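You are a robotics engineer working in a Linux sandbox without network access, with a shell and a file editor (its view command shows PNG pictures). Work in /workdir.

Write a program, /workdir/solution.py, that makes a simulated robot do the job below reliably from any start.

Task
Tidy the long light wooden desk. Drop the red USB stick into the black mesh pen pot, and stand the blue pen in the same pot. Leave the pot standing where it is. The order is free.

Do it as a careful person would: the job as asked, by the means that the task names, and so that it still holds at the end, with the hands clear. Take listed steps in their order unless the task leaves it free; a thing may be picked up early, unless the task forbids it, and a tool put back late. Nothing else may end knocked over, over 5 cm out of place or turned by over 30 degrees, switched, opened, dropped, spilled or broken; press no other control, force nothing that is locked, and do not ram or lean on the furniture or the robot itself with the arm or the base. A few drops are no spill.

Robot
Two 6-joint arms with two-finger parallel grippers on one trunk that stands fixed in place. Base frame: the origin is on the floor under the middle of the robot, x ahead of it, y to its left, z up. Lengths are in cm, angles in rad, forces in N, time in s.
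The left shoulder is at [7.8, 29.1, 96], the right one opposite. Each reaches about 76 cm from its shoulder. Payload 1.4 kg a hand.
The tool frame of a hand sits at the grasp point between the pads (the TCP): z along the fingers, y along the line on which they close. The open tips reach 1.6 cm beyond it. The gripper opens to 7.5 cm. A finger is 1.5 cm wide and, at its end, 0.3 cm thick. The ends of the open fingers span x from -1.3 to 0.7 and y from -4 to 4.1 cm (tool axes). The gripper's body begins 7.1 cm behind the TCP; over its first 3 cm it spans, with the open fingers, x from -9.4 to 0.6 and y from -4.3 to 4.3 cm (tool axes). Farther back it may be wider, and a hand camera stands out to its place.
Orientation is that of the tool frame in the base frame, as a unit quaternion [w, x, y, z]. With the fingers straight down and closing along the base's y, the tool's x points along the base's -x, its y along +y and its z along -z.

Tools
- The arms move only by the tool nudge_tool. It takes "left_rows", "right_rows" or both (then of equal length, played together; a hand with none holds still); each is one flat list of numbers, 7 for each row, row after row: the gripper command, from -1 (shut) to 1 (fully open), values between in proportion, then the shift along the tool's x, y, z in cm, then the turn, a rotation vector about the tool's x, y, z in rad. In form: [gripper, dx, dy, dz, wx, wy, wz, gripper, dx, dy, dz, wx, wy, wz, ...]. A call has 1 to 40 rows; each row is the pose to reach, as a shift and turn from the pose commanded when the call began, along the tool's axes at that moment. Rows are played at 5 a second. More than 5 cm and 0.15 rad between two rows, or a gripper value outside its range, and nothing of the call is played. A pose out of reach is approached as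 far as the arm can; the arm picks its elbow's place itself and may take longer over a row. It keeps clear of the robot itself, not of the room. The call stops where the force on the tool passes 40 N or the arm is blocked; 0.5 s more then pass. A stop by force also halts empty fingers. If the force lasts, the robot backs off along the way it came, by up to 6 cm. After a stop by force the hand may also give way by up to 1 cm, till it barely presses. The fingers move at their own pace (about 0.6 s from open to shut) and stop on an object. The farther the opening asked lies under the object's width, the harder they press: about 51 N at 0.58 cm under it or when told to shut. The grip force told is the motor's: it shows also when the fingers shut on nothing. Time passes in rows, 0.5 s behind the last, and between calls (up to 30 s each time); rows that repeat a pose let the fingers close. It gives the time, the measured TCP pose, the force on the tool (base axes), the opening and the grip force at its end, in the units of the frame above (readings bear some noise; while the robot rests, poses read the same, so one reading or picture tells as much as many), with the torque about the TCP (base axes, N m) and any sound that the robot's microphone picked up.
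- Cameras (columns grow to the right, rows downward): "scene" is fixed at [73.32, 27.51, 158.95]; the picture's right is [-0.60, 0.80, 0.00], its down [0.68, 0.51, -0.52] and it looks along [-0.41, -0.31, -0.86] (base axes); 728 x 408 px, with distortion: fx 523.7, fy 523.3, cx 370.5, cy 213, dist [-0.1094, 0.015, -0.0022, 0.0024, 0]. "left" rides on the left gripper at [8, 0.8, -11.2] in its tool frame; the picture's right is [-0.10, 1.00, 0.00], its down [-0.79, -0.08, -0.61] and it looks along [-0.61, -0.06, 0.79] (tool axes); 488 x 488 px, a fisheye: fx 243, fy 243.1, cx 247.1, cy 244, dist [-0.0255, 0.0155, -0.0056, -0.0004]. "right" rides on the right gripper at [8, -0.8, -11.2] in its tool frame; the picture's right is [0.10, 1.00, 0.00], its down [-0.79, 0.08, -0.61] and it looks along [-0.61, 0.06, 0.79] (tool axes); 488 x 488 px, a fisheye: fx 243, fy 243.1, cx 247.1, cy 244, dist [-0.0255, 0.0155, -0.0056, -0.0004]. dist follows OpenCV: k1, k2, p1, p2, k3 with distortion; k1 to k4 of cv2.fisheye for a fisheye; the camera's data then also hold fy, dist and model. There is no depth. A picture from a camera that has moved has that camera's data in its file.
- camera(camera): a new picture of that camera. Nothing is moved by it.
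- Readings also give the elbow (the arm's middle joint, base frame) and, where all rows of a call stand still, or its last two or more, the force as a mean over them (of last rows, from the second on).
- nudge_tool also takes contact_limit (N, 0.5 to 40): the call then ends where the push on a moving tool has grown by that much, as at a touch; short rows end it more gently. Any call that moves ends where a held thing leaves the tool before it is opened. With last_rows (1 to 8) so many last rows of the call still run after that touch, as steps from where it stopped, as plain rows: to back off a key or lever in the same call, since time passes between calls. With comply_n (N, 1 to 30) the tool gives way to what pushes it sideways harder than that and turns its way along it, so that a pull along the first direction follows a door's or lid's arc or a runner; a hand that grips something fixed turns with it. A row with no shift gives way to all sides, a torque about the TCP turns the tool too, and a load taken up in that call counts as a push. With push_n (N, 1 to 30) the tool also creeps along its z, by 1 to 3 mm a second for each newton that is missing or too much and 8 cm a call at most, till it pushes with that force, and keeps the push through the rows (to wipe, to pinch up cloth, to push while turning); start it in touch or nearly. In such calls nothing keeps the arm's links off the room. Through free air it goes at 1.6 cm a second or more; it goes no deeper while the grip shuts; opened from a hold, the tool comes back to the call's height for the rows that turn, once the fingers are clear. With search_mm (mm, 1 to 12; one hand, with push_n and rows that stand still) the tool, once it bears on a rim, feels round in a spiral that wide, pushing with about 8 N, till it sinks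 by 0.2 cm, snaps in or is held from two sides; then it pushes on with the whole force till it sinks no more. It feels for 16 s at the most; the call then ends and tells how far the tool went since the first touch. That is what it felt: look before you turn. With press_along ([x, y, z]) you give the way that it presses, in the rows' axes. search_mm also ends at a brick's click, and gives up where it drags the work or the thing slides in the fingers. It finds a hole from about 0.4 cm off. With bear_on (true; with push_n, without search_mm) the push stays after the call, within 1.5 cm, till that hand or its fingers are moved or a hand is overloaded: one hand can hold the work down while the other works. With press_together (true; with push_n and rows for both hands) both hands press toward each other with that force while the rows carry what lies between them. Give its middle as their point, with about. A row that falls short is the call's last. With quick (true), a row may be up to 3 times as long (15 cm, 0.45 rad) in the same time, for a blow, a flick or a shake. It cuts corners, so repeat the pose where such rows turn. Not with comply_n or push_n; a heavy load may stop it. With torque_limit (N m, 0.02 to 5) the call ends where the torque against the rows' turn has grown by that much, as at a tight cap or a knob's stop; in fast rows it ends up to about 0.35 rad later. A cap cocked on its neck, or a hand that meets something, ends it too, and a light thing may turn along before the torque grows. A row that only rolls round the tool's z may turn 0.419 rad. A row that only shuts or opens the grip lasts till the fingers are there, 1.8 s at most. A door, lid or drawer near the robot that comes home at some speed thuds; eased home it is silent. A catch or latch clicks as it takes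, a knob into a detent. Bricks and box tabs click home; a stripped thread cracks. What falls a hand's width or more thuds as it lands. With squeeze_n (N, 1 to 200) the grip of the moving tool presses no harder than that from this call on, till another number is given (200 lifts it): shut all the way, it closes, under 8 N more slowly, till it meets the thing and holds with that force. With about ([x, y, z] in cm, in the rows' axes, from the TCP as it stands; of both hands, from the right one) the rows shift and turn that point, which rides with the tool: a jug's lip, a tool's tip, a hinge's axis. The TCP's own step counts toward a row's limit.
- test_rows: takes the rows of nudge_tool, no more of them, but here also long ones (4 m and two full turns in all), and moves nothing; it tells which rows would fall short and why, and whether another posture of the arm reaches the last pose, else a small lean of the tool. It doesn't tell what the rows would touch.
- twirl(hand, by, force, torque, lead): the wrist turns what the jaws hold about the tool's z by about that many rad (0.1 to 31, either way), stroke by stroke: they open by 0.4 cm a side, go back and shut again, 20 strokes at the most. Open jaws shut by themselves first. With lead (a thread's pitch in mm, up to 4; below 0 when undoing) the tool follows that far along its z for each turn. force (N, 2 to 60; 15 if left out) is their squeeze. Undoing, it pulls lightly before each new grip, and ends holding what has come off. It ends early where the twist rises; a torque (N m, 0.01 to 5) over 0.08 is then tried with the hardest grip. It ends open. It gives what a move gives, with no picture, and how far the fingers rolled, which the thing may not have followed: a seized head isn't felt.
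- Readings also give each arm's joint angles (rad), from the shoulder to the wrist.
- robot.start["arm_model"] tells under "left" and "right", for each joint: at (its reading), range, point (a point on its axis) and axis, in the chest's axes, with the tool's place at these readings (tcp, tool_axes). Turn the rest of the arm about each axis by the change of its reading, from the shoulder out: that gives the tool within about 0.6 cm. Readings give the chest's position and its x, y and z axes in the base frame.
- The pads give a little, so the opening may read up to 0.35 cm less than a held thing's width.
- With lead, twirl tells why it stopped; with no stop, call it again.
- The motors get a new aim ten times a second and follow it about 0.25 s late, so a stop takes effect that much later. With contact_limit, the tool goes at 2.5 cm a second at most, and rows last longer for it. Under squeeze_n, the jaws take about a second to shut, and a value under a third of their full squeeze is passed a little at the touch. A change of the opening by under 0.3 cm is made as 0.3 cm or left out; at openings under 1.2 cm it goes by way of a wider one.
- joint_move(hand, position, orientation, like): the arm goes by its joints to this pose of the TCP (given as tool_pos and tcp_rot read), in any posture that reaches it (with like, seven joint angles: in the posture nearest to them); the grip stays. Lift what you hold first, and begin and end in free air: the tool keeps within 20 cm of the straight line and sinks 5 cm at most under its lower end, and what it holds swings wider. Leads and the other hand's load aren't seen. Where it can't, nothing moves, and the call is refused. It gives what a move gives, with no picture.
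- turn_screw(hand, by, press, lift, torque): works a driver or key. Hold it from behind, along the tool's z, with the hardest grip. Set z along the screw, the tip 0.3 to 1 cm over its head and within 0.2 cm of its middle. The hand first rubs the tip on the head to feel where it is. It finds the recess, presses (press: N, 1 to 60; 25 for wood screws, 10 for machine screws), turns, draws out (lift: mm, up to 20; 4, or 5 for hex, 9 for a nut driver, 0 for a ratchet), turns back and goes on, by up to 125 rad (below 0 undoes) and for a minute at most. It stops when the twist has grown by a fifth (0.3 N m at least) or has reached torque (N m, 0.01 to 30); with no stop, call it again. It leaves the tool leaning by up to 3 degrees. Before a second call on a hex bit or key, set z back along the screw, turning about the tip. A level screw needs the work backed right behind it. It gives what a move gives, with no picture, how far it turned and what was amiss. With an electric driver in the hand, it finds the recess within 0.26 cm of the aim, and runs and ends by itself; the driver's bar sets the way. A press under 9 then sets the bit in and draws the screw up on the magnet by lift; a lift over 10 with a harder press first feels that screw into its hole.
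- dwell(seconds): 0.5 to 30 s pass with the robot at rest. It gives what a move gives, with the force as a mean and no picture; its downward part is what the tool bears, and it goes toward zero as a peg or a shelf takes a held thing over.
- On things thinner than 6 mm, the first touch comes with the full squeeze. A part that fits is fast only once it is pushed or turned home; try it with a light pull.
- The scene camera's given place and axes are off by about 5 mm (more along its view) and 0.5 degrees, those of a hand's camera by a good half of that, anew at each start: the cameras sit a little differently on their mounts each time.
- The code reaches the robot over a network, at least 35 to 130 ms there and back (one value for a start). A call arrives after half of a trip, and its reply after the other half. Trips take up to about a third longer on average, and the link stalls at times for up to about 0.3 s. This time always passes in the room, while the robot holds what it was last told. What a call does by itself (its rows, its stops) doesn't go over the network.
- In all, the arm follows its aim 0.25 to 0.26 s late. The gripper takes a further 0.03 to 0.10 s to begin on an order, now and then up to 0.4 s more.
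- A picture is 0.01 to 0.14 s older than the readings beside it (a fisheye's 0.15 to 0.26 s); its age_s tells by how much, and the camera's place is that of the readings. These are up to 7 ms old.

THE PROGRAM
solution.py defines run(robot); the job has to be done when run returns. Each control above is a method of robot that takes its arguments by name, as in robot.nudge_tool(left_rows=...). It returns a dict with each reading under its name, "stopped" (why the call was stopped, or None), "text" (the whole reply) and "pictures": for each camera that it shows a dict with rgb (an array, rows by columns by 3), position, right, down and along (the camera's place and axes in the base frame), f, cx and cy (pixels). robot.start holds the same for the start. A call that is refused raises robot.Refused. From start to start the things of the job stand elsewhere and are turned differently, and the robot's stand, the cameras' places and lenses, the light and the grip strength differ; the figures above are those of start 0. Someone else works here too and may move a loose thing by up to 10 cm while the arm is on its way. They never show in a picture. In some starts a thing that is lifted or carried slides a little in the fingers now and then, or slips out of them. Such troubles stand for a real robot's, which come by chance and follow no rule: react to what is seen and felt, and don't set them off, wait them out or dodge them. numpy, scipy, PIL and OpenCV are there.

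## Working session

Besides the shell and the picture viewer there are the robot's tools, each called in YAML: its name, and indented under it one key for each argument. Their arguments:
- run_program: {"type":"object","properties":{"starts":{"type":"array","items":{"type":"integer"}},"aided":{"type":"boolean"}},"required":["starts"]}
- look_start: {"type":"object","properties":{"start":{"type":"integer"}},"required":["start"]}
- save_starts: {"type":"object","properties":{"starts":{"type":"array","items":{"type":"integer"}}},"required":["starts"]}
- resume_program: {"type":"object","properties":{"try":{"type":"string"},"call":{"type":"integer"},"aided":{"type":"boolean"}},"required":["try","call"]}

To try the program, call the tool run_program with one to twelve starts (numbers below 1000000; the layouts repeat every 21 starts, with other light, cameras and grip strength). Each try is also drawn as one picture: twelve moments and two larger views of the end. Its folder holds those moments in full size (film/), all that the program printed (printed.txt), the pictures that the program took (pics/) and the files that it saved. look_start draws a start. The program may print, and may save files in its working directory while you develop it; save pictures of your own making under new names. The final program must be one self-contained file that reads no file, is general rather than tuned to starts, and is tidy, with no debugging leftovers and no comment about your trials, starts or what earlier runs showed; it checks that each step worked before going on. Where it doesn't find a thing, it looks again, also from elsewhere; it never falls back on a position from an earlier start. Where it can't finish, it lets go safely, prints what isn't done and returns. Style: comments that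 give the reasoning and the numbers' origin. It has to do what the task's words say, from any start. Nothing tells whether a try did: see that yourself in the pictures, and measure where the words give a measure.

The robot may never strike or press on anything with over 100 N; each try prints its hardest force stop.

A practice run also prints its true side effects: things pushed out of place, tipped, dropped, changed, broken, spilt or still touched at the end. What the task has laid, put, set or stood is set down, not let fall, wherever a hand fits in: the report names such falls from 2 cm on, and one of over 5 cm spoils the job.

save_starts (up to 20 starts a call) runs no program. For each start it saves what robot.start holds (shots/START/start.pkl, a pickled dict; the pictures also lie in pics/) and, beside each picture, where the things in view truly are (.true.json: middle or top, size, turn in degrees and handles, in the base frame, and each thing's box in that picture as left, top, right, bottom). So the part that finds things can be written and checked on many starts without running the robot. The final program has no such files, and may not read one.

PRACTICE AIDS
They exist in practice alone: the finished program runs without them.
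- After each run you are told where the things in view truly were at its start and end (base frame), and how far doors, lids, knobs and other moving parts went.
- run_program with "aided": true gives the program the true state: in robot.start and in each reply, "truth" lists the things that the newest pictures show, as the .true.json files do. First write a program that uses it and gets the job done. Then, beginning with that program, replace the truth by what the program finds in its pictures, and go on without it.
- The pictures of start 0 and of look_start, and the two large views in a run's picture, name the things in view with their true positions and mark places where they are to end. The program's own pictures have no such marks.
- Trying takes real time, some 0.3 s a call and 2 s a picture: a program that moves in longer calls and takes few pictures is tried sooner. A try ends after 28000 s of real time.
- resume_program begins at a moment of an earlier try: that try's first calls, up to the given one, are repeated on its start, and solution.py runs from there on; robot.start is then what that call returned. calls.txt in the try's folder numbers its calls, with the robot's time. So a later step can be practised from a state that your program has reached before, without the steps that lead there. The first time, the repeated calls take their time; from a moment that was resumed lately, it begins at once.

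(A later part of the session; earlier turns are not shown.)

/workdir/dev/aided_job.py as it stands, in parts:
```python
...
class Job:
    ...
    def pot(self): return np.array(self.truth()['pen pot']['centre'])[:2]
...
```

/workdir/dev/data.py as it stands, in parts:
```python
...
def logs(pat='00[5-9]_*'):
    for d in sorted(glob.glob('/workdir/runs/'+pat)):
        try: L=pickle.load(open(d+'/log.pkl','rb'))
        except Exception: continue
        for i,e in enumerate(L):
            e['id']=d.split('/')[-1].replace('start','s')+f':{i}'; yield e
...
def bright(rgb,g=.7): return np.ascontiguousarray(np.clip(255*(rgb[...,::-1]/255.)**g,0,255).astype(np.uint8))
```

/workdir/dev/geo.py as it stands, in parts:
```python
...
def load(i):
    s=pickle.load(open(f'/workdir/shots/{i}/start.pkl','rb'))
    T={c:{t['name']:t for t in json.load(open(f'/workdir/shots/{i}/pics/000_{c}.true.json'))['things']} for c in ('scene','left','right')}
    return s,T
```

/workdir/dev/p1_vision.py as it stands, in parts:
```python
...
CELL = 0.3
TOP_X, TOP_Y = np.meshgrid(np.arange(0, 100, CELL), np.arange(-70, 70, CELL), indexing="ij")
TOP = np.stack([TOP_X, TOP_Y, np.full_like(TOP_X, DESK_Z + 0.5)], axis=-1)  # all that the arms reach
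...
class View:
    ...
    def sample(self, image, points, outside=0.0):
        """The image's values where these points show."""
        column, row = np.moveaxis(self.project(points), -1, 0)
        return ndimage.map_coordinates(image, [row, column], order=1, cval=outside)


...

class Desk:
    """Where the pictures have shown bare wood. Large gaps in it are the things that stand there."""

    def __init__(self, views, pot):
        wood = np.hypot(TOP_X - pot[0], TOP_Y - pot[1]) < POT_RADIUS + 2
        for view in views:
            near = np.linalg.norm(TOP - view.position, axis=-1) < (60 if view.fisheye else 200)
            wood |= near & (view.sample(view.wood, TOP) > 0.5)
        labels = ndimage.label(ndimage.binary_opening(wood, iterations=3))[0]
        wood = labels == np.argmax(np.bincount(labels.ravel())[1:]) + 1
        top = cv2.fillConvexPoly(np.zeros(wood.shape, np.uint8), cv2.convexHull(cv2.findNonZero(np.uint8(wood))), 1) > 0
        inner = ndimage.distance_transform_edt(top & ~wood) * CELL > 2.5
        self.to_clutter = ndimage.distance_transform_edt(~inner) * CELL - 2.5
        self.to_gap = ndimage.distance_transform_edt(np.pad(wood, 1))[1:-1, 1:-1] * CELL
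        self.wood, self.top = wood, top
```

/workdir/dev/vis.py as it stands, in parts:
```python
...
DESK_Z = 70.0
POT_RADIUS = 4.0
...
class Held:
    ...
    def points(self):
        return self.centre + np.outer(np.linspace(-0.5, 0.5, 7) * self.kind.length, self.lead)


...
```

```bash
cd /workdir/dev; cat p2_arm.py; cat p3_plan.py
```

```text
# ------------------------------------------------------------------ the arms' geometry

class Linkage:
    """Closed-form kinematics of one arm, sized from the robot's own arm model.

    The arm turns about the vertical, bends three times in that plane, then yaws and rolls at the
    wrist. Its angles are kept as (turn, shoulder, elbow, wrist pitch, yaw, roll), each measured
    from the straight link before it.
    """

    def __init__(self, model, chest):
        moving = [i for i, (low, high) in enumerate(model["range"]) if high > low]
        point = np.array(model["point"])[moving] + chest
        axis = np.array(model["axis"])[moving]
        pos, axes = np.array(model["tcp"]) + chest, np.array(model["tool_axes"]).T
        wrist = point[4] + axis[4] * dot(point[5] - point[4], axis[4])  # where yaw and roll cross
        self.foot = np.array([point[0, 0], point[0, 1], point[1, 2]])
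        self.offset = np.linalg.norm(point[1] - self.foot)
        self.lengths = np.linalg.norm(np.diff([*point[1:4], wrist], axis=0), axis=1)
        self.wrist_in_tool = (wrist - pos) @ axes
        angles = self.inverse(pos, axes)
        across = np.cross(UP, heading(angles[0]))
        own_axis = [UP, across, across, across, -heading(angles[0]), axes[:, 2]]
        sense = np.sign(dot(axis, np.array(own_axis)))
        travel = np.array(model["range"])[moving] - np.array(model["at"])[moving, None]
        self.low, self.high = np.sort(angles[:, None] + sense[:, None] * travel, axis=1).T

    def inverse(self, pos, axes):
        """Angles of the elbow-up posture; NaN where the pose is out of reach."""
        upper, fore, hand = self.lengths
        wrist = pos + axes @ self.wrist_in_tool - self.foot
        turn = np.arctan2(wrist[..., 1], wrist[..., 0])
        out = heading(turn)
        x, z = axes[..., 0], axes[..., 2]
        yaw = np.arcsin(np.clip(dot(z, np.cross(UP, out)), -1, 1))
        pitch = np.arctan2(dot(z, out), z[..., 2]) % (2 * np.pi)
        unrolled = np.cos(pitch)[..., None] * out - np.sin(pitch)[..., None] * UP
        roll = np.arctan2(dot(x, np.cross(z, unrolled)), dot(x, unrolled))
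        r = dot(wrist, out) - self.offset - hand * np.sin(pitch)
        h = wrist[..., 2] - hand * np.cos(pitch)
        with np.errstate(invalid="ignore"):
            elbow = np.arccos((r * r + h * h - upper ** 2 - fore ** 2) / (2 * upper * fore))
        shoulder = np.arctan2(r, h) - np.arctan2(fore * np.sin(elbow), upper + fore * np.cos(elbow))
        return np.stack([turn, shoulder, elbow, pitch - shoulder - elbow, yaw, roll], axis=-1)

    def forward(self, angles):
        """Tool position and axes, and the places of shoulder, elbow, wrist joint and yaw motor."""
        out = heading(angles[..., 0])
        pitch = np.cumsum(angles[..., 1:4], axis=-1)[..., None]
        along = np.sin(pitch) * out[..., None, :] + np.cos(pitch) * UP
        shoulder = self.foot + self.offset * out
        ends = shoulder[..., None, :] + np.cumsum(along * self.lengths[:, None], axis=-2)
        elbow, joint, wrist = np.moveaxis(ends, -2, 0)
        yaw, roll = angles[..., 4, None], angles[..., 5, None]
        across = np.cross(UP, out)
        unrolled = np.cross(across, along[..., 2, :])
        z = np.cos(yaw) * along[..., 2, :] + np.sin(yaw) * across
        x = np.cos(roll) * unrolled + np.sin(roll) * np.cross(z, unrolled)
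        axes = np.stack([x, np.cross(z, x), z], axis=-1)
        motor = wrist - 6.5 * unrolled  # it stands out along the yaw axis, opposite the camera
        return wrist - axes @ self.wrist_in_tool, axes, (shoulder, elbow, joint, motor)

    def slack(self, angles):
        """Distance to the nearest joint stop or to the straight elbow; -1 if out of reach."""
        room = np.minimum(angles - self.low, self.high - angles).min(axis=-1)
        return np.nan_to_num(np.minimum(room, 0.5 * (angles[..., 2] - 0.15)), nan=-1.0)

    def spheres(self, angles):
        """Centres of the spheres that stand for hand and arm, in the order of RADII."""
        pos, axes, (shoulder, elbow, joint, motor) = self.forward(angles)
        links = [motor, joint, (2 * joint + elbow) / 3, (joint + 2 * elbow) / 3, elbow,
                 (2 * elbow + shoulder) / 3, (elbow + 2 * shoulder) / 3, shoulder, shoulder - 6 * UP]
        return np.concatenate([to_base(pos, axes, HAND[:, :3]), np.stack(links, axis=-2)], axis=-2)


def hand_spheres(opening):
    """Spheres (x, y, z, radius; tool frame) round the hand, from its data and its pictures: each
    finger is a wedge, straight on the camera's side, that thickens from 0.3 to 2.4 cm."""
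    fingers = []
    for t in np.linspace(0, 1, 7):
        radius = 0.25 + 1.0 * t
        for y in (opening / 2 + radius, -opening / 2 - radius):
            fingers.append([0.7 - 0.6 * radius, y, 1.35 - 7.0 * t, radius])
            fingers.append([-0.8 - 7.5 * t, y, 1.35 - 7.3 * t, radius])
    body = [[x, y, -8.5, 2.0] for x in (-7.8, -4.4, -1.0) for y in (-3.2, 0, 3.2)]
    motors = [[-4.35, 0, z, 3.2] for z in (-12, -15.5, -19)]
    camera = [[8.7, 0, -12, 2.4], [4.5, 0, -12, 1.4], [1.5, 0, -12, 1.4]]
    return np.array(fingers + body + motors + camera)


HAND = hand_spheres(3.0)
RADII = np.concatenate([HAND[:, 3], [4.0, 4.5, 4.0, 4.0, 5.0, 4.0, 4.0, 5.0, 4.5]])
FINGERS = np.arange(len(RADII)) < 28
OUTBOARD = np.arange(len(RADII)) < len(HAND) + 4  # all that lies beyond the elbow


def box_distance(points, low, high):
    beyond = np.maximum(np.array(low) - points, points - np.array(high))
    return np.linalg.norm(np.maximum(beyond, 0), axis=-1) + np.minimum(beyond.max(axis=-1), 0)


def trunk_distance(points):
    """To the robot's own stand: the beam that carries the arms, its column and the mast."""
    beam = box_distance(points, (-7, -43, 80), (16.5, 43, 86.5))
    column = box_distance(points, (-7, -7, 0), (7, 7, 80))
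    return np.minimum(np.minimum(beam, column), np.hypot(points[..., 0], points[..., 1]) - 3)


def pot_distance(points, pot, hollow=False):
    """To the pot as a solid cylinder, or to its 0.3 cm wall alone."""
    radial = np.hypot(points[..., 0] - pot[0], points[..., 1] - pot[1]) - POT_RADIUS
    if hollow:
        radial = np.maximum(radial, -radial - 0.3)
    above = points[..., 2] - RIM_Z
    return (np.hypot(np.maximum(radial, 0), np.maximum(above, 0))
            + np.minimum(np.maximum(radial, above), 0))


def shortfall(have, want, least):
    """Cost of a margin: 0 from want on, 1 at least, and FORBIDDEN below that."""
    return (np.maximum(want - have, 0) / (want - least)) ** 2 + FORBIDDEN * (have < least)


FORBIDDEN = 100.0


class Surroundings:
    """Rates postures of one arm by their room to all that it must not touch."""

    def __init__(self, linkage, other_arm, pot, clutter, pen_in_pot=False):
        self.linkage, self.other_arm, self.pot, self.clutter = linkage, other_arm, pot, clutter
        self.pen_in_pot = pen_in_pot

    def cost(self, angles, load=None, at_pot=False):
        """load: tool-frame points of a carried thing. at_pot: the fingers may enter the pot.

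        The wanted margins cover the arm's lag and its 2 to 6 degrees of misreading."""
        slack = self.linkage.slack(angles)
        total = shortfall(slack, 0.25, 0.04) + FORBIDDEN * (slack < 0)
        ok = slack >= 0
        if not ok.any():
            return total
        every = self.linkage.spheres(angles[ok])
        spheres, radii, fingers = every[:, OUTBOARD], RADII[OUTBOARD], FINGERS[OUTBOARD]

        def least(distance, part=slice(None)):
            return (distance - radii)[:, part].min(axis=1)

        def gap(points, sizes):
            return (np.linalg.norm(spheres[:, :, None] - points, axis=-1) - sizes).min(axis=2)

        cost = shortfall(least(spheres[..., 2] - DESK_Z, ~fingers), 3.5, 1.3)
        cost += shortfall(least(trunk_distance(spheres)), 3.5, 0.8)
        cost += shortfall(least(gap(self.other_arm[~FINGERS], RADII[~FINGERS]), ~fingers), 8.0, 3.0)
        own = gap(every[:, None, -4:], RADII[-4:])  # the upper arm and shoulder
        cost += shortfall(least(own, slice(len(HAND))), 3.0, 0.5)
        to_pot = pot_distance(spheres, self.pot, hollow=at_pot)
        cost += shortfall(least(to_pot, ~fingers), 3.0, 0.9)
        cost += shortfall(least(to_pot, fingers), *((1.2, 0.4) if at_pot else (2.5, 0.6)))
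        # The clutter's height is not known and its outline is rough, so it warns but never forbids.
        cost += (np.maximum(6.0 - least(self.clutter(spheres)), 0) / 8.0) ** 2
        if load is not None:
            carried = to_base(*self.linkage.forward(angles[ok])[:2], load)
            cost += shortfall(trunk_distance(carried).min(axis=1), 4.0, 1.5)
            cost += shortfall(pot_distance(carried, self.pot).min(axis=1), 2.5, 1.0)
        total[ok] += cost
        return total

    def worst(self, poses, axes, **options):
        """For each candidate the highest cost among its positions, all with the same axes."""
        return np.max([self.cost(self.linkage.inverse(p, axes), **options) for p in poses], axis=0)


# ------------------------------------------------------------------ planning

@dataclass
class Held:
    """A thing in the tool frame: its middle, and the direction of the end that goes in first."""
    kind: Kind
    centre: np.ndarray
    lead: np.ndarray
    sense: int

    @property
    def end(self):
        return self.centre + self.lead * self.kind.length / 2

    @property
    def points(self):
        return self.centre + np.outer(np.linspace(-0.5, 0.5, 7) * self.kind.length, self.lead)


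@dataclass
class Grip:
    """A way to take a lying thing, told relative to it so that it can follow a better estimate."""
    hand: str
    sense: int  # +1 if the plug or point lies toward the tool's +x
    pitch: float
    side: float
    cost: float

    def pose(self, kind, lying):
        return grip_pose(kind, lying, self.sense, self.pitch, self.side)

    def held(self, kind, lying):
        pos, axes = self.pose(kind, lying)
        return Held(kind, (lying.centre - pos) @ axes, self.sense * lying.axis @ axes, self.sense)


TIP_CORNERS = np.array([[x, y, 1.6] for x in (-0.9, 0.7) for y in (-0.9, 0.9)])
HIGH, LOW = 12.0, 2.5  # heights over the grip from which the hand looks; HIGH clears the pot's rim


def grip_pose(kind, lying, sense, pitch, side):
    """The pose in which the fingertips rest on the desk, either side of the place to hold.

    The stick is held by its red body. The pen is held near one end, so that the other can reach
    the pot's floor with the fingers still over the rim: just behind the 1.4 cm metal point or
    the 0.9 cm button. Its long part lies on the camera's side, where the fingers are flat."""
    sense = np.asarray(sense)
    lead = sense[..., None] * lying.axis
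    if kind is PEN:
        spot = lying.centre - lead * (kind.length / 2 - np.where(sense > 0, 2.2, 2.5))[..., None]
    else:
        spot = lying.centre - lying.axis * 0.5 + 0 * lead
    axes = tool_axes(np.arctan2(lead[..., 1], lead[..., 0]), pitch, side)
    # The pads are 0.5 cm over the desk about 1 cm beyond the TCP.
    pos = spot - axes @ np.array([-0.1, 0.0, 1.0])
    pos[..., 2] = DESK_Z - to_base(np.zeros(3), axes, TIP_CORNERS)[..., 2].min(axis=-1)
    return pos, axes


def way_in(held, pot, axes):
    """TCP positions with these axes: to look at the pot, over it, part way in, and to let go."""
    lead = axes @ held.lead
    rim = np.array([pot[0], pot[1], RIM_Z])
    if held.kind is PEN:
        def end_at(depth):
            """The pen's end that deep, with the part that is in the pot centred in it."""
            return rim + lead * (0.5 * depth / -lead[..., 2:]) - 0.5 * depth * UP - axes @ held.end

        over, part, last = rim + 2.5 * UP - axes @ held.end, end_at(4.0), end_at(RIM_Z - POT_FLOOR_Z)
    else:
        level = rim - axes @ held.centre
        hang = np.abs(lead[..., 2:]) * held.kind.length / 2
        over, part, last = level + (hang + 4.0) * UP, level + (hang + 2.0) * UP, level - 1.2 * UP
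    # The camera sees what lies ahead of the fingers; the flatter they point, the farther back
    # the hand has to be for the whole pot to show.
    back = axes[..., 0] * [1, 1, 0]
    flat = np.maximum(-axes[..., 2, 0], 0)[..., None]
    look = over + unit(back) * (17.0 * flat - 2.0) * (held.kind is PEN) + 0.0 * back
    if held.kind is USB:
        look = over + 3.0 * UP - unit(back) * 3.0
    return look, over, part, last


def plan_drop(room, held, pot):
    """The best tool axes with which to bring the held thing into the pot, and their cost."""
    angle = np.arctan2(held.lead[2], held.lead[0])  # of the thing in the fingers, from x toward z
    azimuths = np.radians(np.arange(0, 360, 15))
    if held.kind is PEN:
        # Leaning, the pen is let go near the way it will rest and the hand need not lie so flat;
        # 15 degrees still leave 2 cm to the wall at floor and rim.
        azimuth, lean = grid(azimuths, np.radians([5, 10, 15, 20]))
        pitch = angle + lean - np.pi / 2
        liking = ((lean - np.radians(15)) / np.radians(20)) ** 2
    else:
        # The steeper the stick hangs, the more room it has in the mouth.
        azimuth, pitch = grid(azimuths, np.radians(np.arange(-60, 1, 10)))
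        liking = 0.5 * np.cos(angle - pitch) ** 2 + 0.5 * (pitch + np.radians(35)) ** 2
    axes = tool_axes(azimuth, pitch)
    look, over, part, last = way_in(held, pot, axes)
    cost = (liking + room.worst([look, over], axes, load=held.points)
            + room.worst([part, last], axes, at_pot=True))
    # An unbent wrist is read most truly.
    cost += 0.15 * np.nan_to_num(room.linkage.inverse(last, axes)[:, 4:] ** 2).sum(axis=1)
    best = np.argmin(cost)
    return axes[best], cost[best]


def plan_grip(rooms, kind, lying, pot, onward=True):
    """The cheapest grip of either hand; with onward, counting the way into the pot too."""
    pitches = np.radians(np.arange(-30, 21, 5))
    sense, pitch, side = grid([1, -1], pitches, np.radians([0, -6, 6, -12, 12, -18, 18]))
    pos, axes = grip_pose(kind, lying, sense, pitch, side)
    # Upright fingers get the most pad on a thing 1 cm high. For the pen a little pitch is worth
    # that price: the hand lies that much less flat at the pot.
    liked = np.radians(10 if kind is PEN else 0)
    liking = ((pitch - liked) / np.radians(30)) ** 2 + (side / np.radians(15)) ** 2
    grips = []
    for hand, room in rooms.items():
        cost = liking + room.worst([pos + h * UP for h in (0, LOW, HIGH / 2, HIGH)], axes)
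        for p in pitches:
            i = np.argmin(np.where(pitch == p, cost, np.inf))
            grip = Grip(hand, sense[i], p, side[i], cost[i])
            if onward and grip.cost < FORBIDDEN:
                grip.cost += plan_drop(room, grip.held(kind, lying), pot)[1]
            grips.append(grip)
    return min(grips, key=lambda grip: grip.cost)


def lookout(hand):
    """Arm angles for resting: folded back in front of its shoulder, well over the desk and out of
    the other arm's way, with the camera toward the middle of the desk."""
    inward = -1 if hand == "left" else 1
    return np.array([0.05 * inward, -0.3, 1.8, 1.3, 0.2 * inward, -0.3 * inward])
```

```bash
cd /workdir/dev; cat p4_move.py; cat aided_job.py; cat harness.py
```

```text
# ------------------------------------------------------------------ moving

class Arm:
    """One arm. Rows count from the commanded pose, which the robot does not report, so it is
    tracked here as aim; the soft joints leave the tool up to a centimetre from it."""

    FULL_OPENING = 7.5

    def __init__(self, link, hand):
        self.link, self.hand = link, hand
        start = link.robot.start
        self.linkage = Linkage(start["arm_model"][hand], np.array(start["chest position"]))
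        self.aim = self.pose
        self.opening = self.width

    @property
    def pose(self):
        w, x, y, z = self.link.reading[self.hand + "_tcp_rot"]
        return (np.array(self.link.reading[self.hand + "_tool_pos"], float),
                Rotation.from_quat([x, y, z, w]).as_matrix())

    @property
    def width(self):
        return self.link.reading[self.hand + "_width"]

    @property
    def angles(self):
        return self.linkage.inverse(*self.pose)

    def play(self, positions, axes):
        """Pass through these poses, one a row."""
        gripper = float(np.clip(2 * self.opening / self.FULL_OPENING - 1, -1, 1))
        while len(positions):
            pos, frame = self.aim
            turns = Rotation.from_matrix(frame.T @ axes).as_rotvec()
            # Rotation vectors grow unevenly toward half a turn, so a long turn takes two calls.
            count = min([40, len(positions), *np.flatnonzero(np.linalg.norm(turns, axis=1) > 2.0)])
            rows = np.column_stack([np.full(len(turns), gripper), (positions - pos) @ frame, turns])
            self.link.nudge(self.hand, rows[:count].ravel().tolist())
            self.aim = positions[count - 1], axes[count - 1]
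            positions, axes = positions[count:], axes[count:]
            if self.link.reading["stopped"] or np.linalg.norm(self.pose[0] - self.aim[0]) > 3.5:
                self.aim = self.pose  # a stop or a row that falls short resets the commanded pose
                raise Setback(f"the {self.hand} arm did not get through its move")

    def glide(self, pose_at, pace):
        """Follow pose_at(0..1), easing in and out, at up to pace cm and 0.1 rad a row."""
        fine = np.linspace(0, 1, 60)
        positions, axes = pose_at(fine)
        turns = Rotation.from_matrix(np.swapaxes(axes[:-1], 1, 2) @ axes[1:]).magnitude()
        rows = np.maximum(np.linalg.norm(np.diff(positions, axis=0), axis=1) / pace, turns / 0.1)
        spent = np.concatenate([[0], np.cumsum(rows + 1e-9)])
        count = int(np.ceil(1.3 * spent[-1]))
        t = np.arange(1, count + 1) / count
        eased = t - 0.3 * np.sin(2 * np.pi * t) / (2 * np.pi)
        self.play(*pose_at(np.interp(eased * spent[-1], spent, fine)))

    def line(self, pos, axes=None, pace=2.0):
        """Move the aim along a straight line."""
        start, frame = self.aim
        turn = np.zeros(3) if axes is None else Rotation.from_matrix(frame.T @ axes).as_rotvec()
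        self.glide(lambda t: (start + np.outer(t, pos - start),
                              frame @ Rotation.from_rotvec(np.outer(t, turn)).as_matrix()), pace)

    def shift(self, by, pace=2.0):
        self.line(self.aim[0] + by, pace=pace)

    def steer(self, pos, axes, within=None, pace=2.0):
        """Bring the measured pose there, moving the aim by what is missing. With within, correct
        until the level error is that small; friction allows about 0.2 cm."""
        for _ in range(4):
            self.line(self.aim[0] + pos - self.pose[0], axes, pace)
            miss = pos - self.pose[0]
            if within is None or (np.hypot(*miss[:2]) < within and abs(miss[2]) < 0.6):
                return

    def travel(self, room, goal, load=None):
        """Go to the goal's angles by joint moves, by way of higher poses if that gives more room."""
        start = self.linkage.inverse(*self.aim)
        if np.isnan(start).any():
            raise Setback(f"the {self.hand} arm is stretched too far to plan from")

        def raised(angles, by):
            pos, axes, _ = self.linkage.forward(angles)
            return self.linkage.inverse(pos + by * UP, axes)

        def along(stops, t):
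            return np.column_stack([np.interp(t, np.linspace(0, 1, len(stops)), joint)
                                    for joint in np.transpose(stops)])

        def cost(stops):
            path = along(stops, np.linspace(0, 1, 12 * len(stops))[1:])
            return room.cost(path, load).max() + 0.1 * len(stops)

        middle = (start + goal) / 2
        ways = [[start, goal], [start, lookout(self.hand), goal]]
        for by in (4.0, 8.0, 14.0):
            ways += [[start, raised(middle, by), goal],
                     [start, raised(start, by), raised(goal, by), goal]]
        way = min(ways, key=cost)
        if cost(way) >= FORBIDDEN + room.cost(start[None], load)[0]:
            raise Setback(f"no clear way for the {self.hand} arm")
        self.glide(lambda t: self.linkage.forward(along(way, t))[:2], pace=3.5)

    def set_opening(self, opening):
        """Move the fingers only; four still rows give them time to arrive."""
        self.opening = opening
        self.play(np.array([self.aim[0]] * 4), np.array([self.aim[1]] * 4))

    def touch_down(self, expected_z):
        """Sink until the desk stops the hand, and leave it resting there lightly.

        Joint friction swamps the force reading, but the height tells: the joints give about 1 cm
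        to 4-10 N, so a 0.4 cm step that the hand does not follow is a light touch. Read heights
        are true to some 0.3 cm, which bounds the search."""
        self.shift((expected_z + 0.1 - self.pose[0][2]) * UP, pace=0.8)
        for _ in range(8):
            before = self.pose[0][2]
            self.shift(-0.4 * UP)
            now = self.pose[0][2]
            if (before - now < 0.1 and now < expected_z + 0.55) or now < expected_z - 0.8:
                return
        raise Setback("the hand did not get down to the desk")


class Link:
    """The robot, with its newest readings."""

    def __init__(self, robot):
        self.robot = robot
        self.reading = robot.start

    def nudge(self, hand, rows):
        self.reading = self.robot.nudge_tool(**{hand + "_rows": rows})

    def picture(self, camera):
        return View(self.robot.camera(camera=camera)["pictures"][camera])

class View:
    def __init__(s,p): s.p=p
class Job:
    def __init__(self, robot):
        self.robot=robot
        self.link=Link(robot); self.arms={h:Arm(self.link,h) for h in HANDS}
    def truth(self):
        return {t['name']:t for t in self.robot.truth.values()}
    def lying(self,kind):
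        t=self.truth()['pen' if kind is PEN else 'usb stick']
        return Lying(np.array(t['centre']),heading(np.radians(t['yaw'])))
    @property
    def pot(self): return np.array(self.truth()['pen pot']['centre'])[:2]
    def room(self,h):
        o=self.arms[HANDS[h=='left']]
        return Surroundings(self.arms[h].linkage,o.linkage.spheres(o.angles),self.pot,lambda p:np.full(p.shape[:-1],50.))
    def pic(self,c,tag):
        self.robot.tag=tag; self.link.picture(c)
    def put(self,kind):
        n='pen' if kind is PEN else 'usb'
        ly=self.lying(kind)
        g=plan_grip({h:self.room(h) for h in HANDS},kind,ly,self.pot)
        if g.cost>FORBIDDEN: return
        arm=self.arms[g.hand]; h=g.hand
        try:
            pos,axes=g.pose(kind,ly)
            arm.opening=kind.width+2.2
            arm.travel(self.room(h),arm.linkage.inverse(pos+HIGH*UP,axes))
            self.pic(h,n+'_high'); self.pic('scene',n+'_high')
            if np.linalg.norm(self.lying(kind).centre-ly.centre)>1: raise Setback('moved')
            arm.steer(pos+LOW*UP,axes,.3)
            self.pic(h,n+'_low')
            arm.touch_down(pos[2])
            arm.set_opening(0)
            self.pic(h,n+'_grip')
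            held=g.held(kind,ly)
            arm.line(pos+HIGH*UP)
            self.pic(h,n+'_lift')
            if arm.width<.4: raise Setback('lost')
            axes,c=plan_drop(self.room(h),held,self.pot)
            look,over,part,last=way_in(held,self.pot,axes)
            arm.travel(self.room(h),arm.linkage.inverse(look,axes),held.points)
            self.pic(h,n+'_look'); self.pic('scene',n+'_look')
            if arm.width<.4: raise Setback('lost')
            look,over,part,last=way_in(held,self.pot,axes)
            arm.steer(over,axes,.5); self.pic(h,n+'_over')
            arm.steer(part,axes,.4); self.pic(h,n+'_part')
            arm.steer(last,axes,pace=1); self.pic(h,n+'_last')
            arm.set_opening(kind.width+1.2)
            pass
            arm.shift(-6*axes[:,2]+4*UP)
            self.pic(h,n+'_after')
            ok=True
        except Setback as e:
            print('SETBACK',e); ok=False
        arm.travel(self.room(h),lookout(h))
        self.pic(h,n+'_rest'); self.pic('scene',n+'_rest')
        return ok
def run(robot):
    job=Job(robot)
    for h in HANDS: job.arms[h].travel(job.room(h),lookout(h))
    for c in ('scene',)+HANDS: job.pic(c,'survey')
    for k in (USB,PEN):
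        for _ in range(2):
            if job.put(k): break


import pickle as _pickle, traceback as _tb, sys as _sys
class _Rec:
    def __init__(s, robot):
        s._r=robot; s.start=robot.start; s.Refused=robot.Refused; s.log=[]; s.tag=''; s.last=robot.start
        s.truth={}; s._t(robot.start)
        for c,p in robot.start['pictures'].items(): s._p(c,p,'start')
    def _t(s,r):
        for t in r.get('truth',[]) or []: s.truth[t['name']]=t
    def _p(s,c,p,tag):
        s.log.append(dict(tag=tag,cam=c,pic=p,truth=dict(s.truth),reading={k:v for k,v in s.last.items() if k not in('pictures','text','truth')}))
    def camera(s,camera):
        r=s._r.camera(camera=camera); s._t(r)
        f=_sys._getframe(1); names=[]
        while f and len(names)<5: names.append(f.f_code.co_name); f=f.f_back
        s._p(camera,r['pictures'][camera],s.tag or '<'.join(names[1:])); return r
    def __getattr__(s,n):
        def call(**k):
            r=getattr(s._r,n)(**k); s._t(r)
            if 'left_tool_pos' in r: s.last=r
            x=r['text'].split('chest axes')[-1].split('\n',1)[1:]
            if x and x[0].strip(): print('   [robot]',r.get('time'),x[0].strip()[:200])
            return r
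        return call
_run=run
def run(robot):
    rec=_Rec(robot)
    try: _run(rec)
    finally: _pickle.dump(rec.log,open('log.pkl','wb'))
```

```bash
cd /workdir/dev; cat data.py sheet.py trace.py geo.py base.py t_desk.py t_plan.py; ls /workdir/runs | tail -30; cat /workdir/shots/0/pics/*scene*.true.json | head -120
```

```text
import pickle,glob,json,numpy as np
def logs(pat='00[5-9]_*'):
    for d in sorted(glob.glob('/workdir/runs/'+pat)):
        try: L=pickle.load(open(d+'/log.pkl','rb'))
        except Exception: continue
        for i,e in enumerate(L):
            e['id']=d.split('/')[-1].replace('start','s')+f':{i}'; yield e
def shots():
    import geo
    for i in range(40):
        s,T=geo.load(i); t={}
        for c in T: t.update(T[c])
        for c,p in s['pictures'].items(): yield dict(id=f'shot{i}{c[0]}',tag='start',cam=c,pic=p,truth=t,seen=T[c],reading=s)
def tile(ims,cols,out='/workdir/pics/h.png'):
    import cv2
    h=max(i.shape[0] for i in ims); w=max(i.shape[1] for i in ims)
    ims=[np.pad(i,((0,h-i.shape[0]),(0,w-i.shape[1]),(0,0))) for i in ims]
    while len(ims)%cols: ims.append(ims[0]*0)
    cv2.imwrite(out,np.vstack([np.hstack(ims[i:i+cols]) for i in range(0,len(ims),cols)]))
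def bright(rgb,g=.7): return np.ascontiguousarray(np.clip(255*(rgb[...,::-1]/255.)**g,0,255).astype(np.uint8))
import pickle,sys,cv2,numpy as np
def sheet(run,sel,out='/workdir/pics/h.png',cols=4,size=366):
    L=pickle.load(open(f'/workdir/runs/{run}/log.pkl','rb')); ims=[]
    for i,e in enumerate(L):
        if sel(i,e):
            im=e['pic']['rgb'][...,::-1]; im=np.clip(255*(im/255.)**.7,0,255).astype(np.uint8)
            k=size/max(im.shape[:2]); im=cv2.resize(im,None,fx=k,fy=k,interpolation=cv2.INTER_AREA)
            o=np.zeros((size,size,3),np.uint8); o[:im.shape[0],:im.shape[1]]=im[:size,:size]
            cv2.putText(o,f"{i} {e['cam'][0]} {e['tag'][:30]}",(3,14),0,.5,(0,255,255),1); ims.append(o)
    while len(ims)%cols: ims.append(ims[0]*0)
    cv2.imwrite(out,np.vstack([np.hstack(ims[i:i+cols]) for i in range(0,len(ims),cols)]))
if __name__=='__main__':
    sheet(sys.argv[1],eval('lambda i,e:'+sys.argv[2]),cols=int(sys.argv[3]) if len(sys.argv)>3 else 4,size=int(sys.argv[4]) if len(sys.argv)>4 else 366)
import pickle,sys,numpy as np,base
def trace(run,only=None):
    print(run)
    prev=None
    for i,e in enumerate(pickle.load(open(f'/workdir/runs/{run}/log.pkl','rb'))):
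        if e['cam']=='scene' or e['tag'] in('start','survey'): continue
        n='pen' if e['tag'].startswith('pen') else 'usb stick'
        if only and not n.startswith(only): continue
        h=e['cam']; p,R=base.pose(e['reading'],h); t=e['truth'][n]
        c=np.array(t['centre']); ext=t['foot_top_z'][1]-t['foot_top_z'][0]
        print(f" {i:2d} {e['reading']['time']:5.1f} {e['tag']:9s}{h[0]} tcp {p.round(1)} in tool {((c-p)@R).round(1)} c {c} yaw {t['yaw']:.0f} tilt {t['tilt']} ext {ext:.1f} w {e['reading'][h+'_width']} pot {e['truth']['pen pot']['centre'][:2]}")
for a in sys.argv[1:]:
    r,*o=a.split(':'); trace(r,*o)
import numpy as np, cv2, pickle, json
from scipy.spatial.transform import Rotation as Rot
class Cam:
    def __init__(s,p):
        s.p=np.array(p['position'],float); s.R=np.column_stack([p['right'],p['down'],p['along']]).astype(float)
        s.f=np.array([p['f'],p.get('fy',p['f'])]); s.c=np.array([p['cx'],p['cy']]); s.k=np.array(p['dist'],float); s.fish=p['model']=='fisheye'
        s.rgb=p.get('rgb')
    def project(s,P):
        q=(np.asarray(P,float)-s.p)@s.R
        x,y,z=q[...,0],q[...,1],q[...,2]; k=s.k
        if s.fish:
            r=np.hypot(x,y)+1e-9; t=np.arctan2(r,z); t2=t*t
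            g=t*(1+t2*(k[0]+t2*(k[1]+t2*(k[2]+t2*k[3]))))/r
            u,v=x*g,y*g
        else:
            x,y=x/z,y/z; r2=x*x+y*y; g=1+r2*(k[0]+r2*(k[1]+r2*k[4]))
            u=x*g+2*k[2]*x*y+k[3]*(r2+2*x*x); v=y*g+k[2]*(r2+2*y*y)+2*k[3]*x*y
        return np.stack([u,v],-1)*s.f+s.c
    def rays(s,px):
        px=np.asarray(px,float); sh=px.shape[:-1]
        K=np.array([[s.f[0],0,s.c[0]],[0,s.f[1],s.c[1]],[0,0,1]])
        if s.fish:
            m=(px.reshape(-1,2)-s.c)/s.f; rd=np.linalg.norm(m,axis=1)+1e-9; t=rd.copy();k=s.k
            for _ in range(8): t2=t*t; t=rd/(1+t2*(k[0]+t2*(k[1]+t2*(k[2]+t2*k[3]))))
            d=np.column_stack([m*(np.sin(t)/rd)[:,None],np.cos(t)])
        else:
            m=cv2.undistortPoints(px.reshape(-1,1,2),K,s.k).reshape(-1,2); d=np.column_stack([m,np.ones(len(m))]); d/=np.linalg.norm(d,axis=1,keepdims=True)
        return (d@s.R.T).reshape(*sh,3)
    def plane(s,px,z):
        d=s.rays(px); return s.p+d*((z-s.p[2])/d[...,2])[...,None]
def load(i):
    s=pickle.load(open(f'/workdir/shots/{i}/start.pkl','rb'))
    T={c:{t['name']:t for t in json.load(open(f'/workdir/shots/{i}/pics/000_{c}.true.json'))['things']} for c in ('scene','left','right')}
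    return s,T
import numpy as np, cv2, pickle, time
from scipy.spatial.transform import Rotation as Rot
def quat(q): return Rot.from_quat([q[1],q[2],q[3],q[0]]).as_matrix()
def pose(r,h): return np.array(r[h+'_tool_pos'],float), quat(r[h+'_tcp_rot'])
def down(az, tilt=0.):
    # tool x along azimuth az, z tilted toward +x by tilt
    x=np.array([np.cos(az),np.sin(az),0]); z=np.array([0,0,-1.])
    x,z=x*np.cos(tilt)-z*np.sin(tilt), z*np.cos(tilt)+x*np.sin(tilt)
    return np.column_stack([x,np.cross(z,x),z])
class A:
    def __init__(s,robot):
        s.robot=robot; s.r=robot.start; s.log=[]; s.g={'left':1,'right':1}
    def rec(s,r,tag):
        s.log.append((tag,r))
    def move(s,h,p,R,step=3,astep=.1,g=None,hold=0,**kw):
        if g is not None: s.g[h]=g
        p0,R0=pose(s.r,h)
        d=R0.T@(np.array(p)-p0); w=Rot.from_matrix(R0.T@R).as_rotvec()
        n=int(max(1,np.ceil(np.linalg.norm(d)/step),np.ceil(np.linalg.norm(w)/astep)))
        rows=[]
        for k in list(range(1,n+1))+[n]*hold: rows+= [s.g[h],*(d*k/n),*(w*k/n)]
        s.r=s.robot.nudge_tool(**{h+'_rows':[float(v) for v in rows]},**kw)
        p1,R1=pose(s.r,h)
        print(h,'n',n,'t',s.r['time'],'want',np.round(p,2),'err',np.round(p1-p,2),'rot',np.round(np.degrees(Rot.from_matrix(R1@R.T).as_rotvec()),1),'F',s.r[h+'_contact_force'],'w',s.r[h+'_width'],s.r[h+'_grasp_force'],s.r['stopped'],list(s.r.get('pictures',{})))
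        s.rec(s.r,'move')
        return s.r
    def cam(s,c):
        r=s.robot.camera(camera=c); s.rec(r,'cam'); return r
    def save(s): pickle.dump(s.log,open('log.pkl','wb'))
import data,numpy as np,sys,cv2,itertools
from vis import *
ims=[]
for run,es in itertools.groupby(data.logs('00[56]*'),key=lambda e:e['id'].split(':')[0]):
    es=[e for e in es if e['tag'] in('start','survey')]; V=[View(e['pic']) for e in es]; t=es[-1]['truth']
    T=np.array(t['pen pot']['centre']); T[2]=RIM_Z
    out=''
    for e,v in zip(es,V):
        r,s=find_pot(v); out+=f" | {e['cam'][0]} {s:.1f} {np.linalg.norm(r-T):4.1f}"
    print(run,out)
    D=Desk(V,T); im=np.zeros(D.wood.shape+(3,),np.uint8); im[D.top]=70; im[D.wood]=(90,150,170); im[D.to_clutter<0]=(0,0,200)
    for n,x in t.items():
        c=x.get('centre') or x.get('middle')
        if c: cv2.circle(im,(int((c[1]+70)/CELL),int(c[0]/CELL)),5,(255,255,0) if n in('pen','usb stick','pen pot') else (0,255,0),-1)
    im=np.ascontiguousarray(im[::-1,::-1]); cv2.putText(im,run,(3,14),0,.5,(0,255,255),1); ims.append(im)
data.tile(ims,4)
S=[]
for e in data.shots():
    if e['cam']=='scene':
        T=np.array(e['truth']['pen pot']['centre']); T[2]=RIM_Z; r,s=find_pot(View(e['pic'])); S.append((round(s,2),round(np.linalg.norm(r-T),1),e['id']))
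print(sorted(S)[:6],max(s[1] for s in S))
from lib import *
from geo import load
import base,time
def setup(s):
    return {h:Linkage(s['arm_model'][h],np.array(s['chest position'])) for h in HANDS}
def rooms(L,pot): 
    return {h:Surroundings(L[h],L[o].spheres(lookout(o)),pot,lambda p:np.full(p.shape[:-1],50.)) for h,o in (HANDS,HANDS[::-1])}
if __name__=='__main__':
  s,T=load(0); L=setup(s)
  for h in HANDS:
    l=L[h]; print(l.lengths,l.wrist_in_tool,l.low.round(2),l.high.round(2)); p,R=base.pose(s,h); a=l.inverse(p,R); print(a,l.forward(a)[0]-p, np.abs(l.forward(a)[1]-R).max())
    p,R,_=l.forward(lookout(h)); print(p,R.round(2), rooms(L,[50,0])[h].cost(lookout(h)[None]))
  for i in range(21):
    s,T=load(i); T=T['scene']; pot=np.array(T['pen pot']['centre'])[:2]; rs=rooms(L,pot); t=time.time(); o=[]
    for k,n in ((USB,'usb stick'),(PEN,'pen')):
        ly=Lying(np.array(T[n]['centre']),heading(np.radians(T[n]['yaw'])))
        g=plan_grip(rs,k,ly,pot); ax,c=plan_drop(rs[g.hand],g.held(k,ly),pot)
        o.append(f"{g.hand[0]} s{g.sense} p{np.degrees(g.pitch):.0f} sd{np.degrees(g.side):.0f} c{g.cost:.2f} (drop {c:.2f} tilt {np.degrees(np.arccos(-ax[2,2])):.0f} az {np.degrees(np.arctan2(-ax[1,0],-ax[0,0])):.0f})")
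    print(i,' | '.join(o),f'{time.time()-t:.1f}s')
005_start13
005_start5
006_start10
006_start14
006_start16
006_start17
006_start18
006_start2
006_start3
006_start4
006_start6
006_start7
006_start8
006_start9
007_start14
007_start2
007_start5
007_start7
008_start14
008_start16
008_start2
008_start5
008_start7
008_start8
009_start14
009_start16
009_start2
009_start5
009_start7
009_start8
{"time_s": 0.0, "things": [{"name": "usb stick", "centre": [45.0, -11.7, 70.4], "size": [5.8, 1.8, 0.9], "yaw": 57.0, "tilt": 0, "foot_top_z": [70.0, 70.9], "box": [289, 229, 305, 257]}, {"name": "pen pot", "centre": [54.7, 7.9, 74.9], "size": [8.0, 8.0, 9.8], "yaw": 107.0, "tilt": 0, "foot_top_z": [70.0, 79.8], "box": [319, 301, 372, 367]}, {"name": "pen", "centre": [36.2, 13.9, 70.5], "size": [14.2, 1.2, 1.0], "yaw": -40.0, "tilt": 0, "foot_top_z": [70.0, 71.0], "box": [397, 272, 473, 292]}]}
```

View /workdir/start0/pics/000_scene.png

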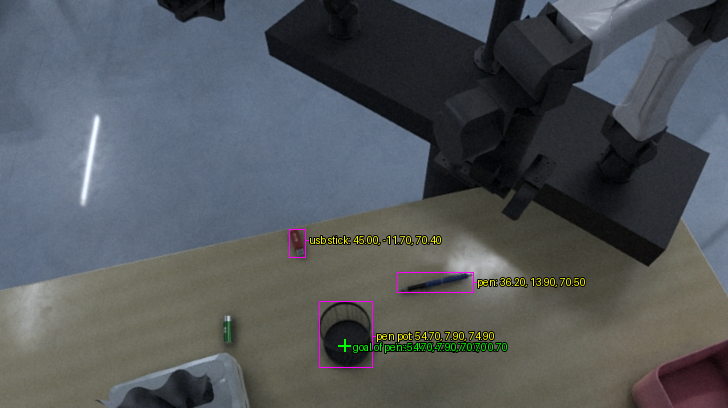

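```bash
cd /workdir/dev; cat p0_head.py p1_vision.py p2_arm.py p3_plan.py > lib.py; cp lib.py vis.py; python t_plan.py | tail -22; python - <<'E'
from geo import load
import numpy as np
for i in range(21):
    s,T=load(i); T=T['scene']
    print(i,*[(n[:3],T[n]['centre'][:2],T[n]['yaw']) for n in('usb stick','pen pot','pen')])
E
```

```text
 [-0.38  0.08 -0.92]] [0.]
0 l s1 p-20 sd-12 c1.89 (drop 0.54 tilt 30 az -30) | l s-1 p-5 sd-6 c0.51 (drop 0.06 tilt 80 az -30) 0.5s
1 r s-1 p-10 sd0 c0.87 (drop 0.65 tilt 10 az 30) | r s-1 p5 sd18 c1.79 (drop 0.08 tilt 70 az 60) 0.4s
2 r s-1 p-15 sd0 c0.89 (drop 0.64 tilt 10 az 45) | l s1 p10 sd0 c0.03 (drop 0.00 tilt 65 az -45) 0.4s
3 r s-1 p5 sd-6 c1.04 (drop 0.71 tilt 10 az 30) | l s-1 p15 sd0 c0.03 (drop 0.00 tilt 60 az -45) 0.3s
4 r s1 p5 sd0 c1.24 (drop 1.19 tilt 50 az 30) | l s-1 p0 sd0 c0.15 (drop 0.00 tilt 75 az -30) 0.3s
5 r s-1 p0 sd6 c1.47 (drop 0.72 tilt 10 az 30) | l s1 p10 sd6 c0.39 (drop 0.00 tilt 65 az -60) 0.5s
6 r s1 p-15 sd0 c0.77 (drop 0.52 tilt 30 az 15) | l s-1 p0 sd6 c0.28 (drop 0.00 tilt 75 az -45) 0.4s
7 r s-1 p-5 sd0 c0.76 (drop 0.74 tilt 10 az 45) | l s-1 p10 sd0 c0.00 (drop 0.00 tilt 65 az -45) 0.4s
8 r s-1 p-15 sd0 c1.76 (drop 1.44 tilt 30 az 30) | l s1 p10 sd0 c0.00 (drop 0.00 tilt 65 az -30) 0.3s
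9 r s1 p-10 sd6 c0.78 (drop 0.51 tilt 30 az 30) | l s-1 p0 sd0 c0.11 (drop 0.00 tilt 75 az -45) 0.4s
10 r s1 p5 sd0 c2.03 (drop 1.19 tilt 50 az 30) | r s-1 p10 sd0 c0.00 (drop 0.00 tilt 65 az 30) 0.4s
11 r s1 p10 sd6 c0.96 (drop 0.39 tilt 30 az 30) | l s1 p10 sd0 c0.00 (drop 0.00 tilt 65 az -45) 0.5s
12 r s-1 p-15 sd-6 c2.17 (drop 1.45 tilt 30 az 30) | l s1 p-25 sd-18 c108.97 (drop 105.40 tilt 95 az -165) 0.1s
13 r s-1 p10 sd0 c1.24 (drop 0.95 tilt 10 az -15) | l s-1 p15 sd12 c0.87 (drop 0.00 tilt 60 az -45) 0.5s
14 l s1 p5 sd6 c0.62 (drop 0.43 tilt 30 az -60) | l s-1 p15 sd0 c0.03 (drop 0.01 tilt 60 az -60) 0.7s
15 r s-1 p-15 sd0 c0.89 (drop 0.64 tilt 10 az 30) | l s-1 p10 sd0 c0.00 (drop 0.00 tilt 65 az -45) 0.4s
16 r s-1 p-15 sd0 c1.07 (drop 0.66 tilt 10 az 45) | l s1 p5 sd-12 c1.59 (drop 0.05 tilt 70 az -60) 0.4s
17 r s1 p5 sd0 c0.45 (drop 0.42 tilt 30 az 45) | l s1 p10 sd0 c0.00 (drop 0.00 tilt 65 az -45) 0.5s
18 r s1 p5 sd0 c0.46 (drop 0.43 tilt 30 az 45) | l s-1 p10 sd0 c0.02 (drop 0.02 tilt 65 az -75) 0.5s
19 r s1 p0 sd-12 c1.15 (drop 0.48 tilt 30 az 30) | l s1 p5 sd0 c0.08 (drop 0.00 tilt 70 az -45) 0.5s
20 r s1 p5 sd6 c0.62 (drop 0.43 tilt 30 az 45) | l s-1 p10 sd0 c0.00 (drop 0.00 tilt 65 az -30) 0.4s
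0 ('usb', [45.0, -11.7], 57.0) ('pen', [54.7, 7.9], 107.0) ('pen', [36.2, 13.9], -40.0)
1 ('usb', [56.8, -26.3], 45.0) ('pen', [37.5, -10.0], 11.0) ('pen', [52.7, 3.9], 126.0)
2 ('usb', [55.9, -15.9], 25.0) ('pen', [42.1, -2.3], 173.0) ('pen', [33.3, 15.6], -80.0)
3 ('usb', [51.1, -13.4], -25.0) ('pen', [39.0, -6.9], -57.0) ('pen', [23.5, 7.3], -8.0)
4 ('usb', [57.6, -26.2], -69.0) ('pen', [61.2, -3.0], -98.0) ('pen', [40.9, 2.6], 15.0)
5 ('usb', [47.5, -4.4], 54.0) ('pen', [37.5, -11.4], 154.0) ('pen', [20.5, 9.9], 118.0)
6 ('usb', [56.8, -29.3], -179.0) ('pen', [46.1, -16.0], 7.0) ('pen', [34.2, -2.7], -11.0)
7 ('usb', [51.8, -15.4], -7.0) ('pen', [41.5, -0.2], -51.0) ('pen', [39.2, 12.7], 78.0)
8 ('usb', [53.7, -16.6], -24.0) ('pen', [52.3, -4.4], 50.0) ('pen', [34.1, 20.5], 81.0)
9 ('usb', [57.2, -24.5], -94.0) ('pen', [50.1, -9.0], -147.0) ('pen', [43.1, 10.7], 6.0)
10 ('usb', [56.1, -11.4], -39.0) ('pen', [57.0, 4.2], 99.0) ('pen', [36.6, 4.9], -41.0)
11 ('usb', [59.6, -12.2], -50.0) ('pen', [45.0, -0.6], -25.0) ('pen', [31.5, 3.2], 76.0)
12 ('usb', [56.3, -10.9], -5.0) ('pen', [53.0, -0.9], -6.0) ('pen', [62.0, 12.6], 116.0)
13 ('usb', [41.7, -3.3], -80.0) ('pen', [37.7, 5.4], 33.0) ('pen', [25.1, 5.7], 46.0)
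14 ('usb', [49.7, -1.6], -107.0) ('pen', [31.7, -3.3], 34.0) ('pen', [28.0, 15.8], 36.0)
15 ('usb', [55.2, -12.3], 17.0) ('pen', [41.4, -6.0], 9.0) ('pen', [26.1, 16.8], -41.0)
16 ('usb', [51.8, -2.6], 14.0) ('pen', [35.0, 5.7], -130.0) ('pen', [26.9, 20.9], -64.0)
17 ('usb', [45.0, -21.0], 132.0) ('pen', [40.3, -2.4], 104.0) ('pen', [32.8, 10.5], -165.0)
18 ('usb', [44.3, -23.8], -118.0) ('pen', [32.3, -13.5], -123.0) ('pen', [24.7, -0.8], 15.0)
19 ('usb', [59.1, -16.8], 108.0) ('pen', [45.3, -10.1], 131.0) ('pen', [46.8, 8.1], -133.0)
20 ('usb', [58.5, -22.1], -67.0) ('pen', [46.7, 3.5], -12.0) ('pen', [33.3, 19.7], 2.0)
```

```bash
cd /workdir/dev; python - <<'E'
import data,cv2
ims=[]
for e in data.logs('006_start[2-7]'):
    if e['tag']=='survey':
        im=data.bright(e['pic']['rgb']); k=300/im.shape[0]; ims.append(cv2.resize(im,None,fx=k,fy=k,interpolation=cv2.INTER_AREA))
import numpy as np
rows=[np.hstack(ims[i:i+3]) for i in range(0,12,3)]
cv2.imwrite('/workdir/pics/h.png',np.vstack(rows))
E
```

```text
(no output)
```

View /workdir/pics/h.png

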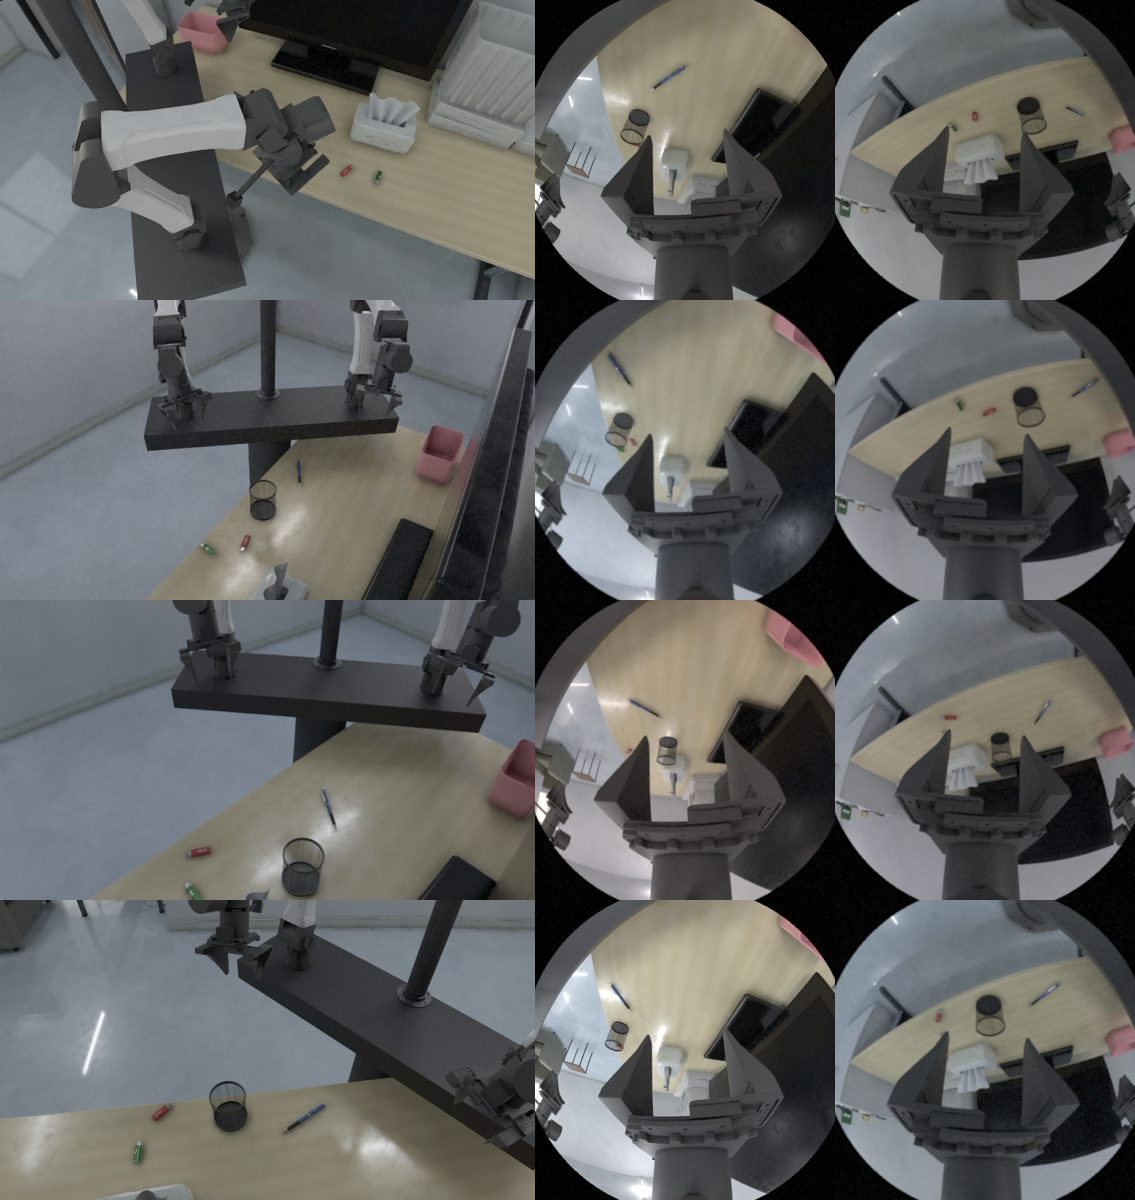

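```bash
cd /workdir/dev; python - <<'E'
s=open('p1_vision.py').read()
i=s.index('class Desk:')
s=s[:i]+'''class Desk:
    """Where the pictures have shown bare wood. Large gaps in it, and all that lies behind it as
    seen from the robot, count as things that stand there."""

    CLUTTER_TOP = DESK_Z + 20.0  # of the tissue pack, the tallest thing near the work

    def __init__(self, views, pot):
        wood = np.hypot(TOP_X - pot[0], TOP_Y - pot[1]) < POT_RADIUS + 2
        for view in views:
            # A hand's misread tilt shifts far things too much for a map.
            near = np.linalg.norm(TOP - view.position, axis=-1) < (70 if view.fisheye else np.inf)
            wood |= near & (view.sample(view.wood, TOP) > 0.5)
        labels = ndimage.label(ndimage.binary_opening(wood, iterations=3))[0]
        wood = labels == np.argmax(np.bincount(labels.ravel(), weights=labels.ravel() > 0))
        gaps = np.maximum.accumulate(wood, axis=0) & ~wood
        large = ndimage.distance_transform_edt(gaps) * CELL > 2.5
        self.to_clutter = ndimage.distance_transform_edt(~large) * CELL - 2.5
        self.to_gap = ndimage.distance_transform_edt(wood) * CELL

    @staticmethod
    def read(field, points):
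        cells = np.moveaxis(points[..., :2] - TOP[0, 0, :2], -1, 0) / CELL
        return ndimage.map_coordinates(field, cells, order=0, mode="nearest")

    def clutter_distance(self, points):
        level = np.maximum(self.read(self.to_clutter, points), 0)
        return np.hypot(level, np.maximum(points[..., 2] - self.CLUTTER_TOP, 0))

    def bare_radius(self, points):
        """How far the wood round these points is bare, its edge counted."""
        return self.read(self.to_gap, points)
'''
open('p1_vision.py','w').write(s)
E
cat p0_head.py p1_vision.py p2_arm.py p3_plan.py > vis.py
sed -i 's/im\[D.top\]=70; im\[D.wood\]/im[D.to_gap>0]/; s/D.wood.shape/D.to_gap.shape/' t_desk.py; python t_desk.py >/dev/null
```

```text
(no output)
```

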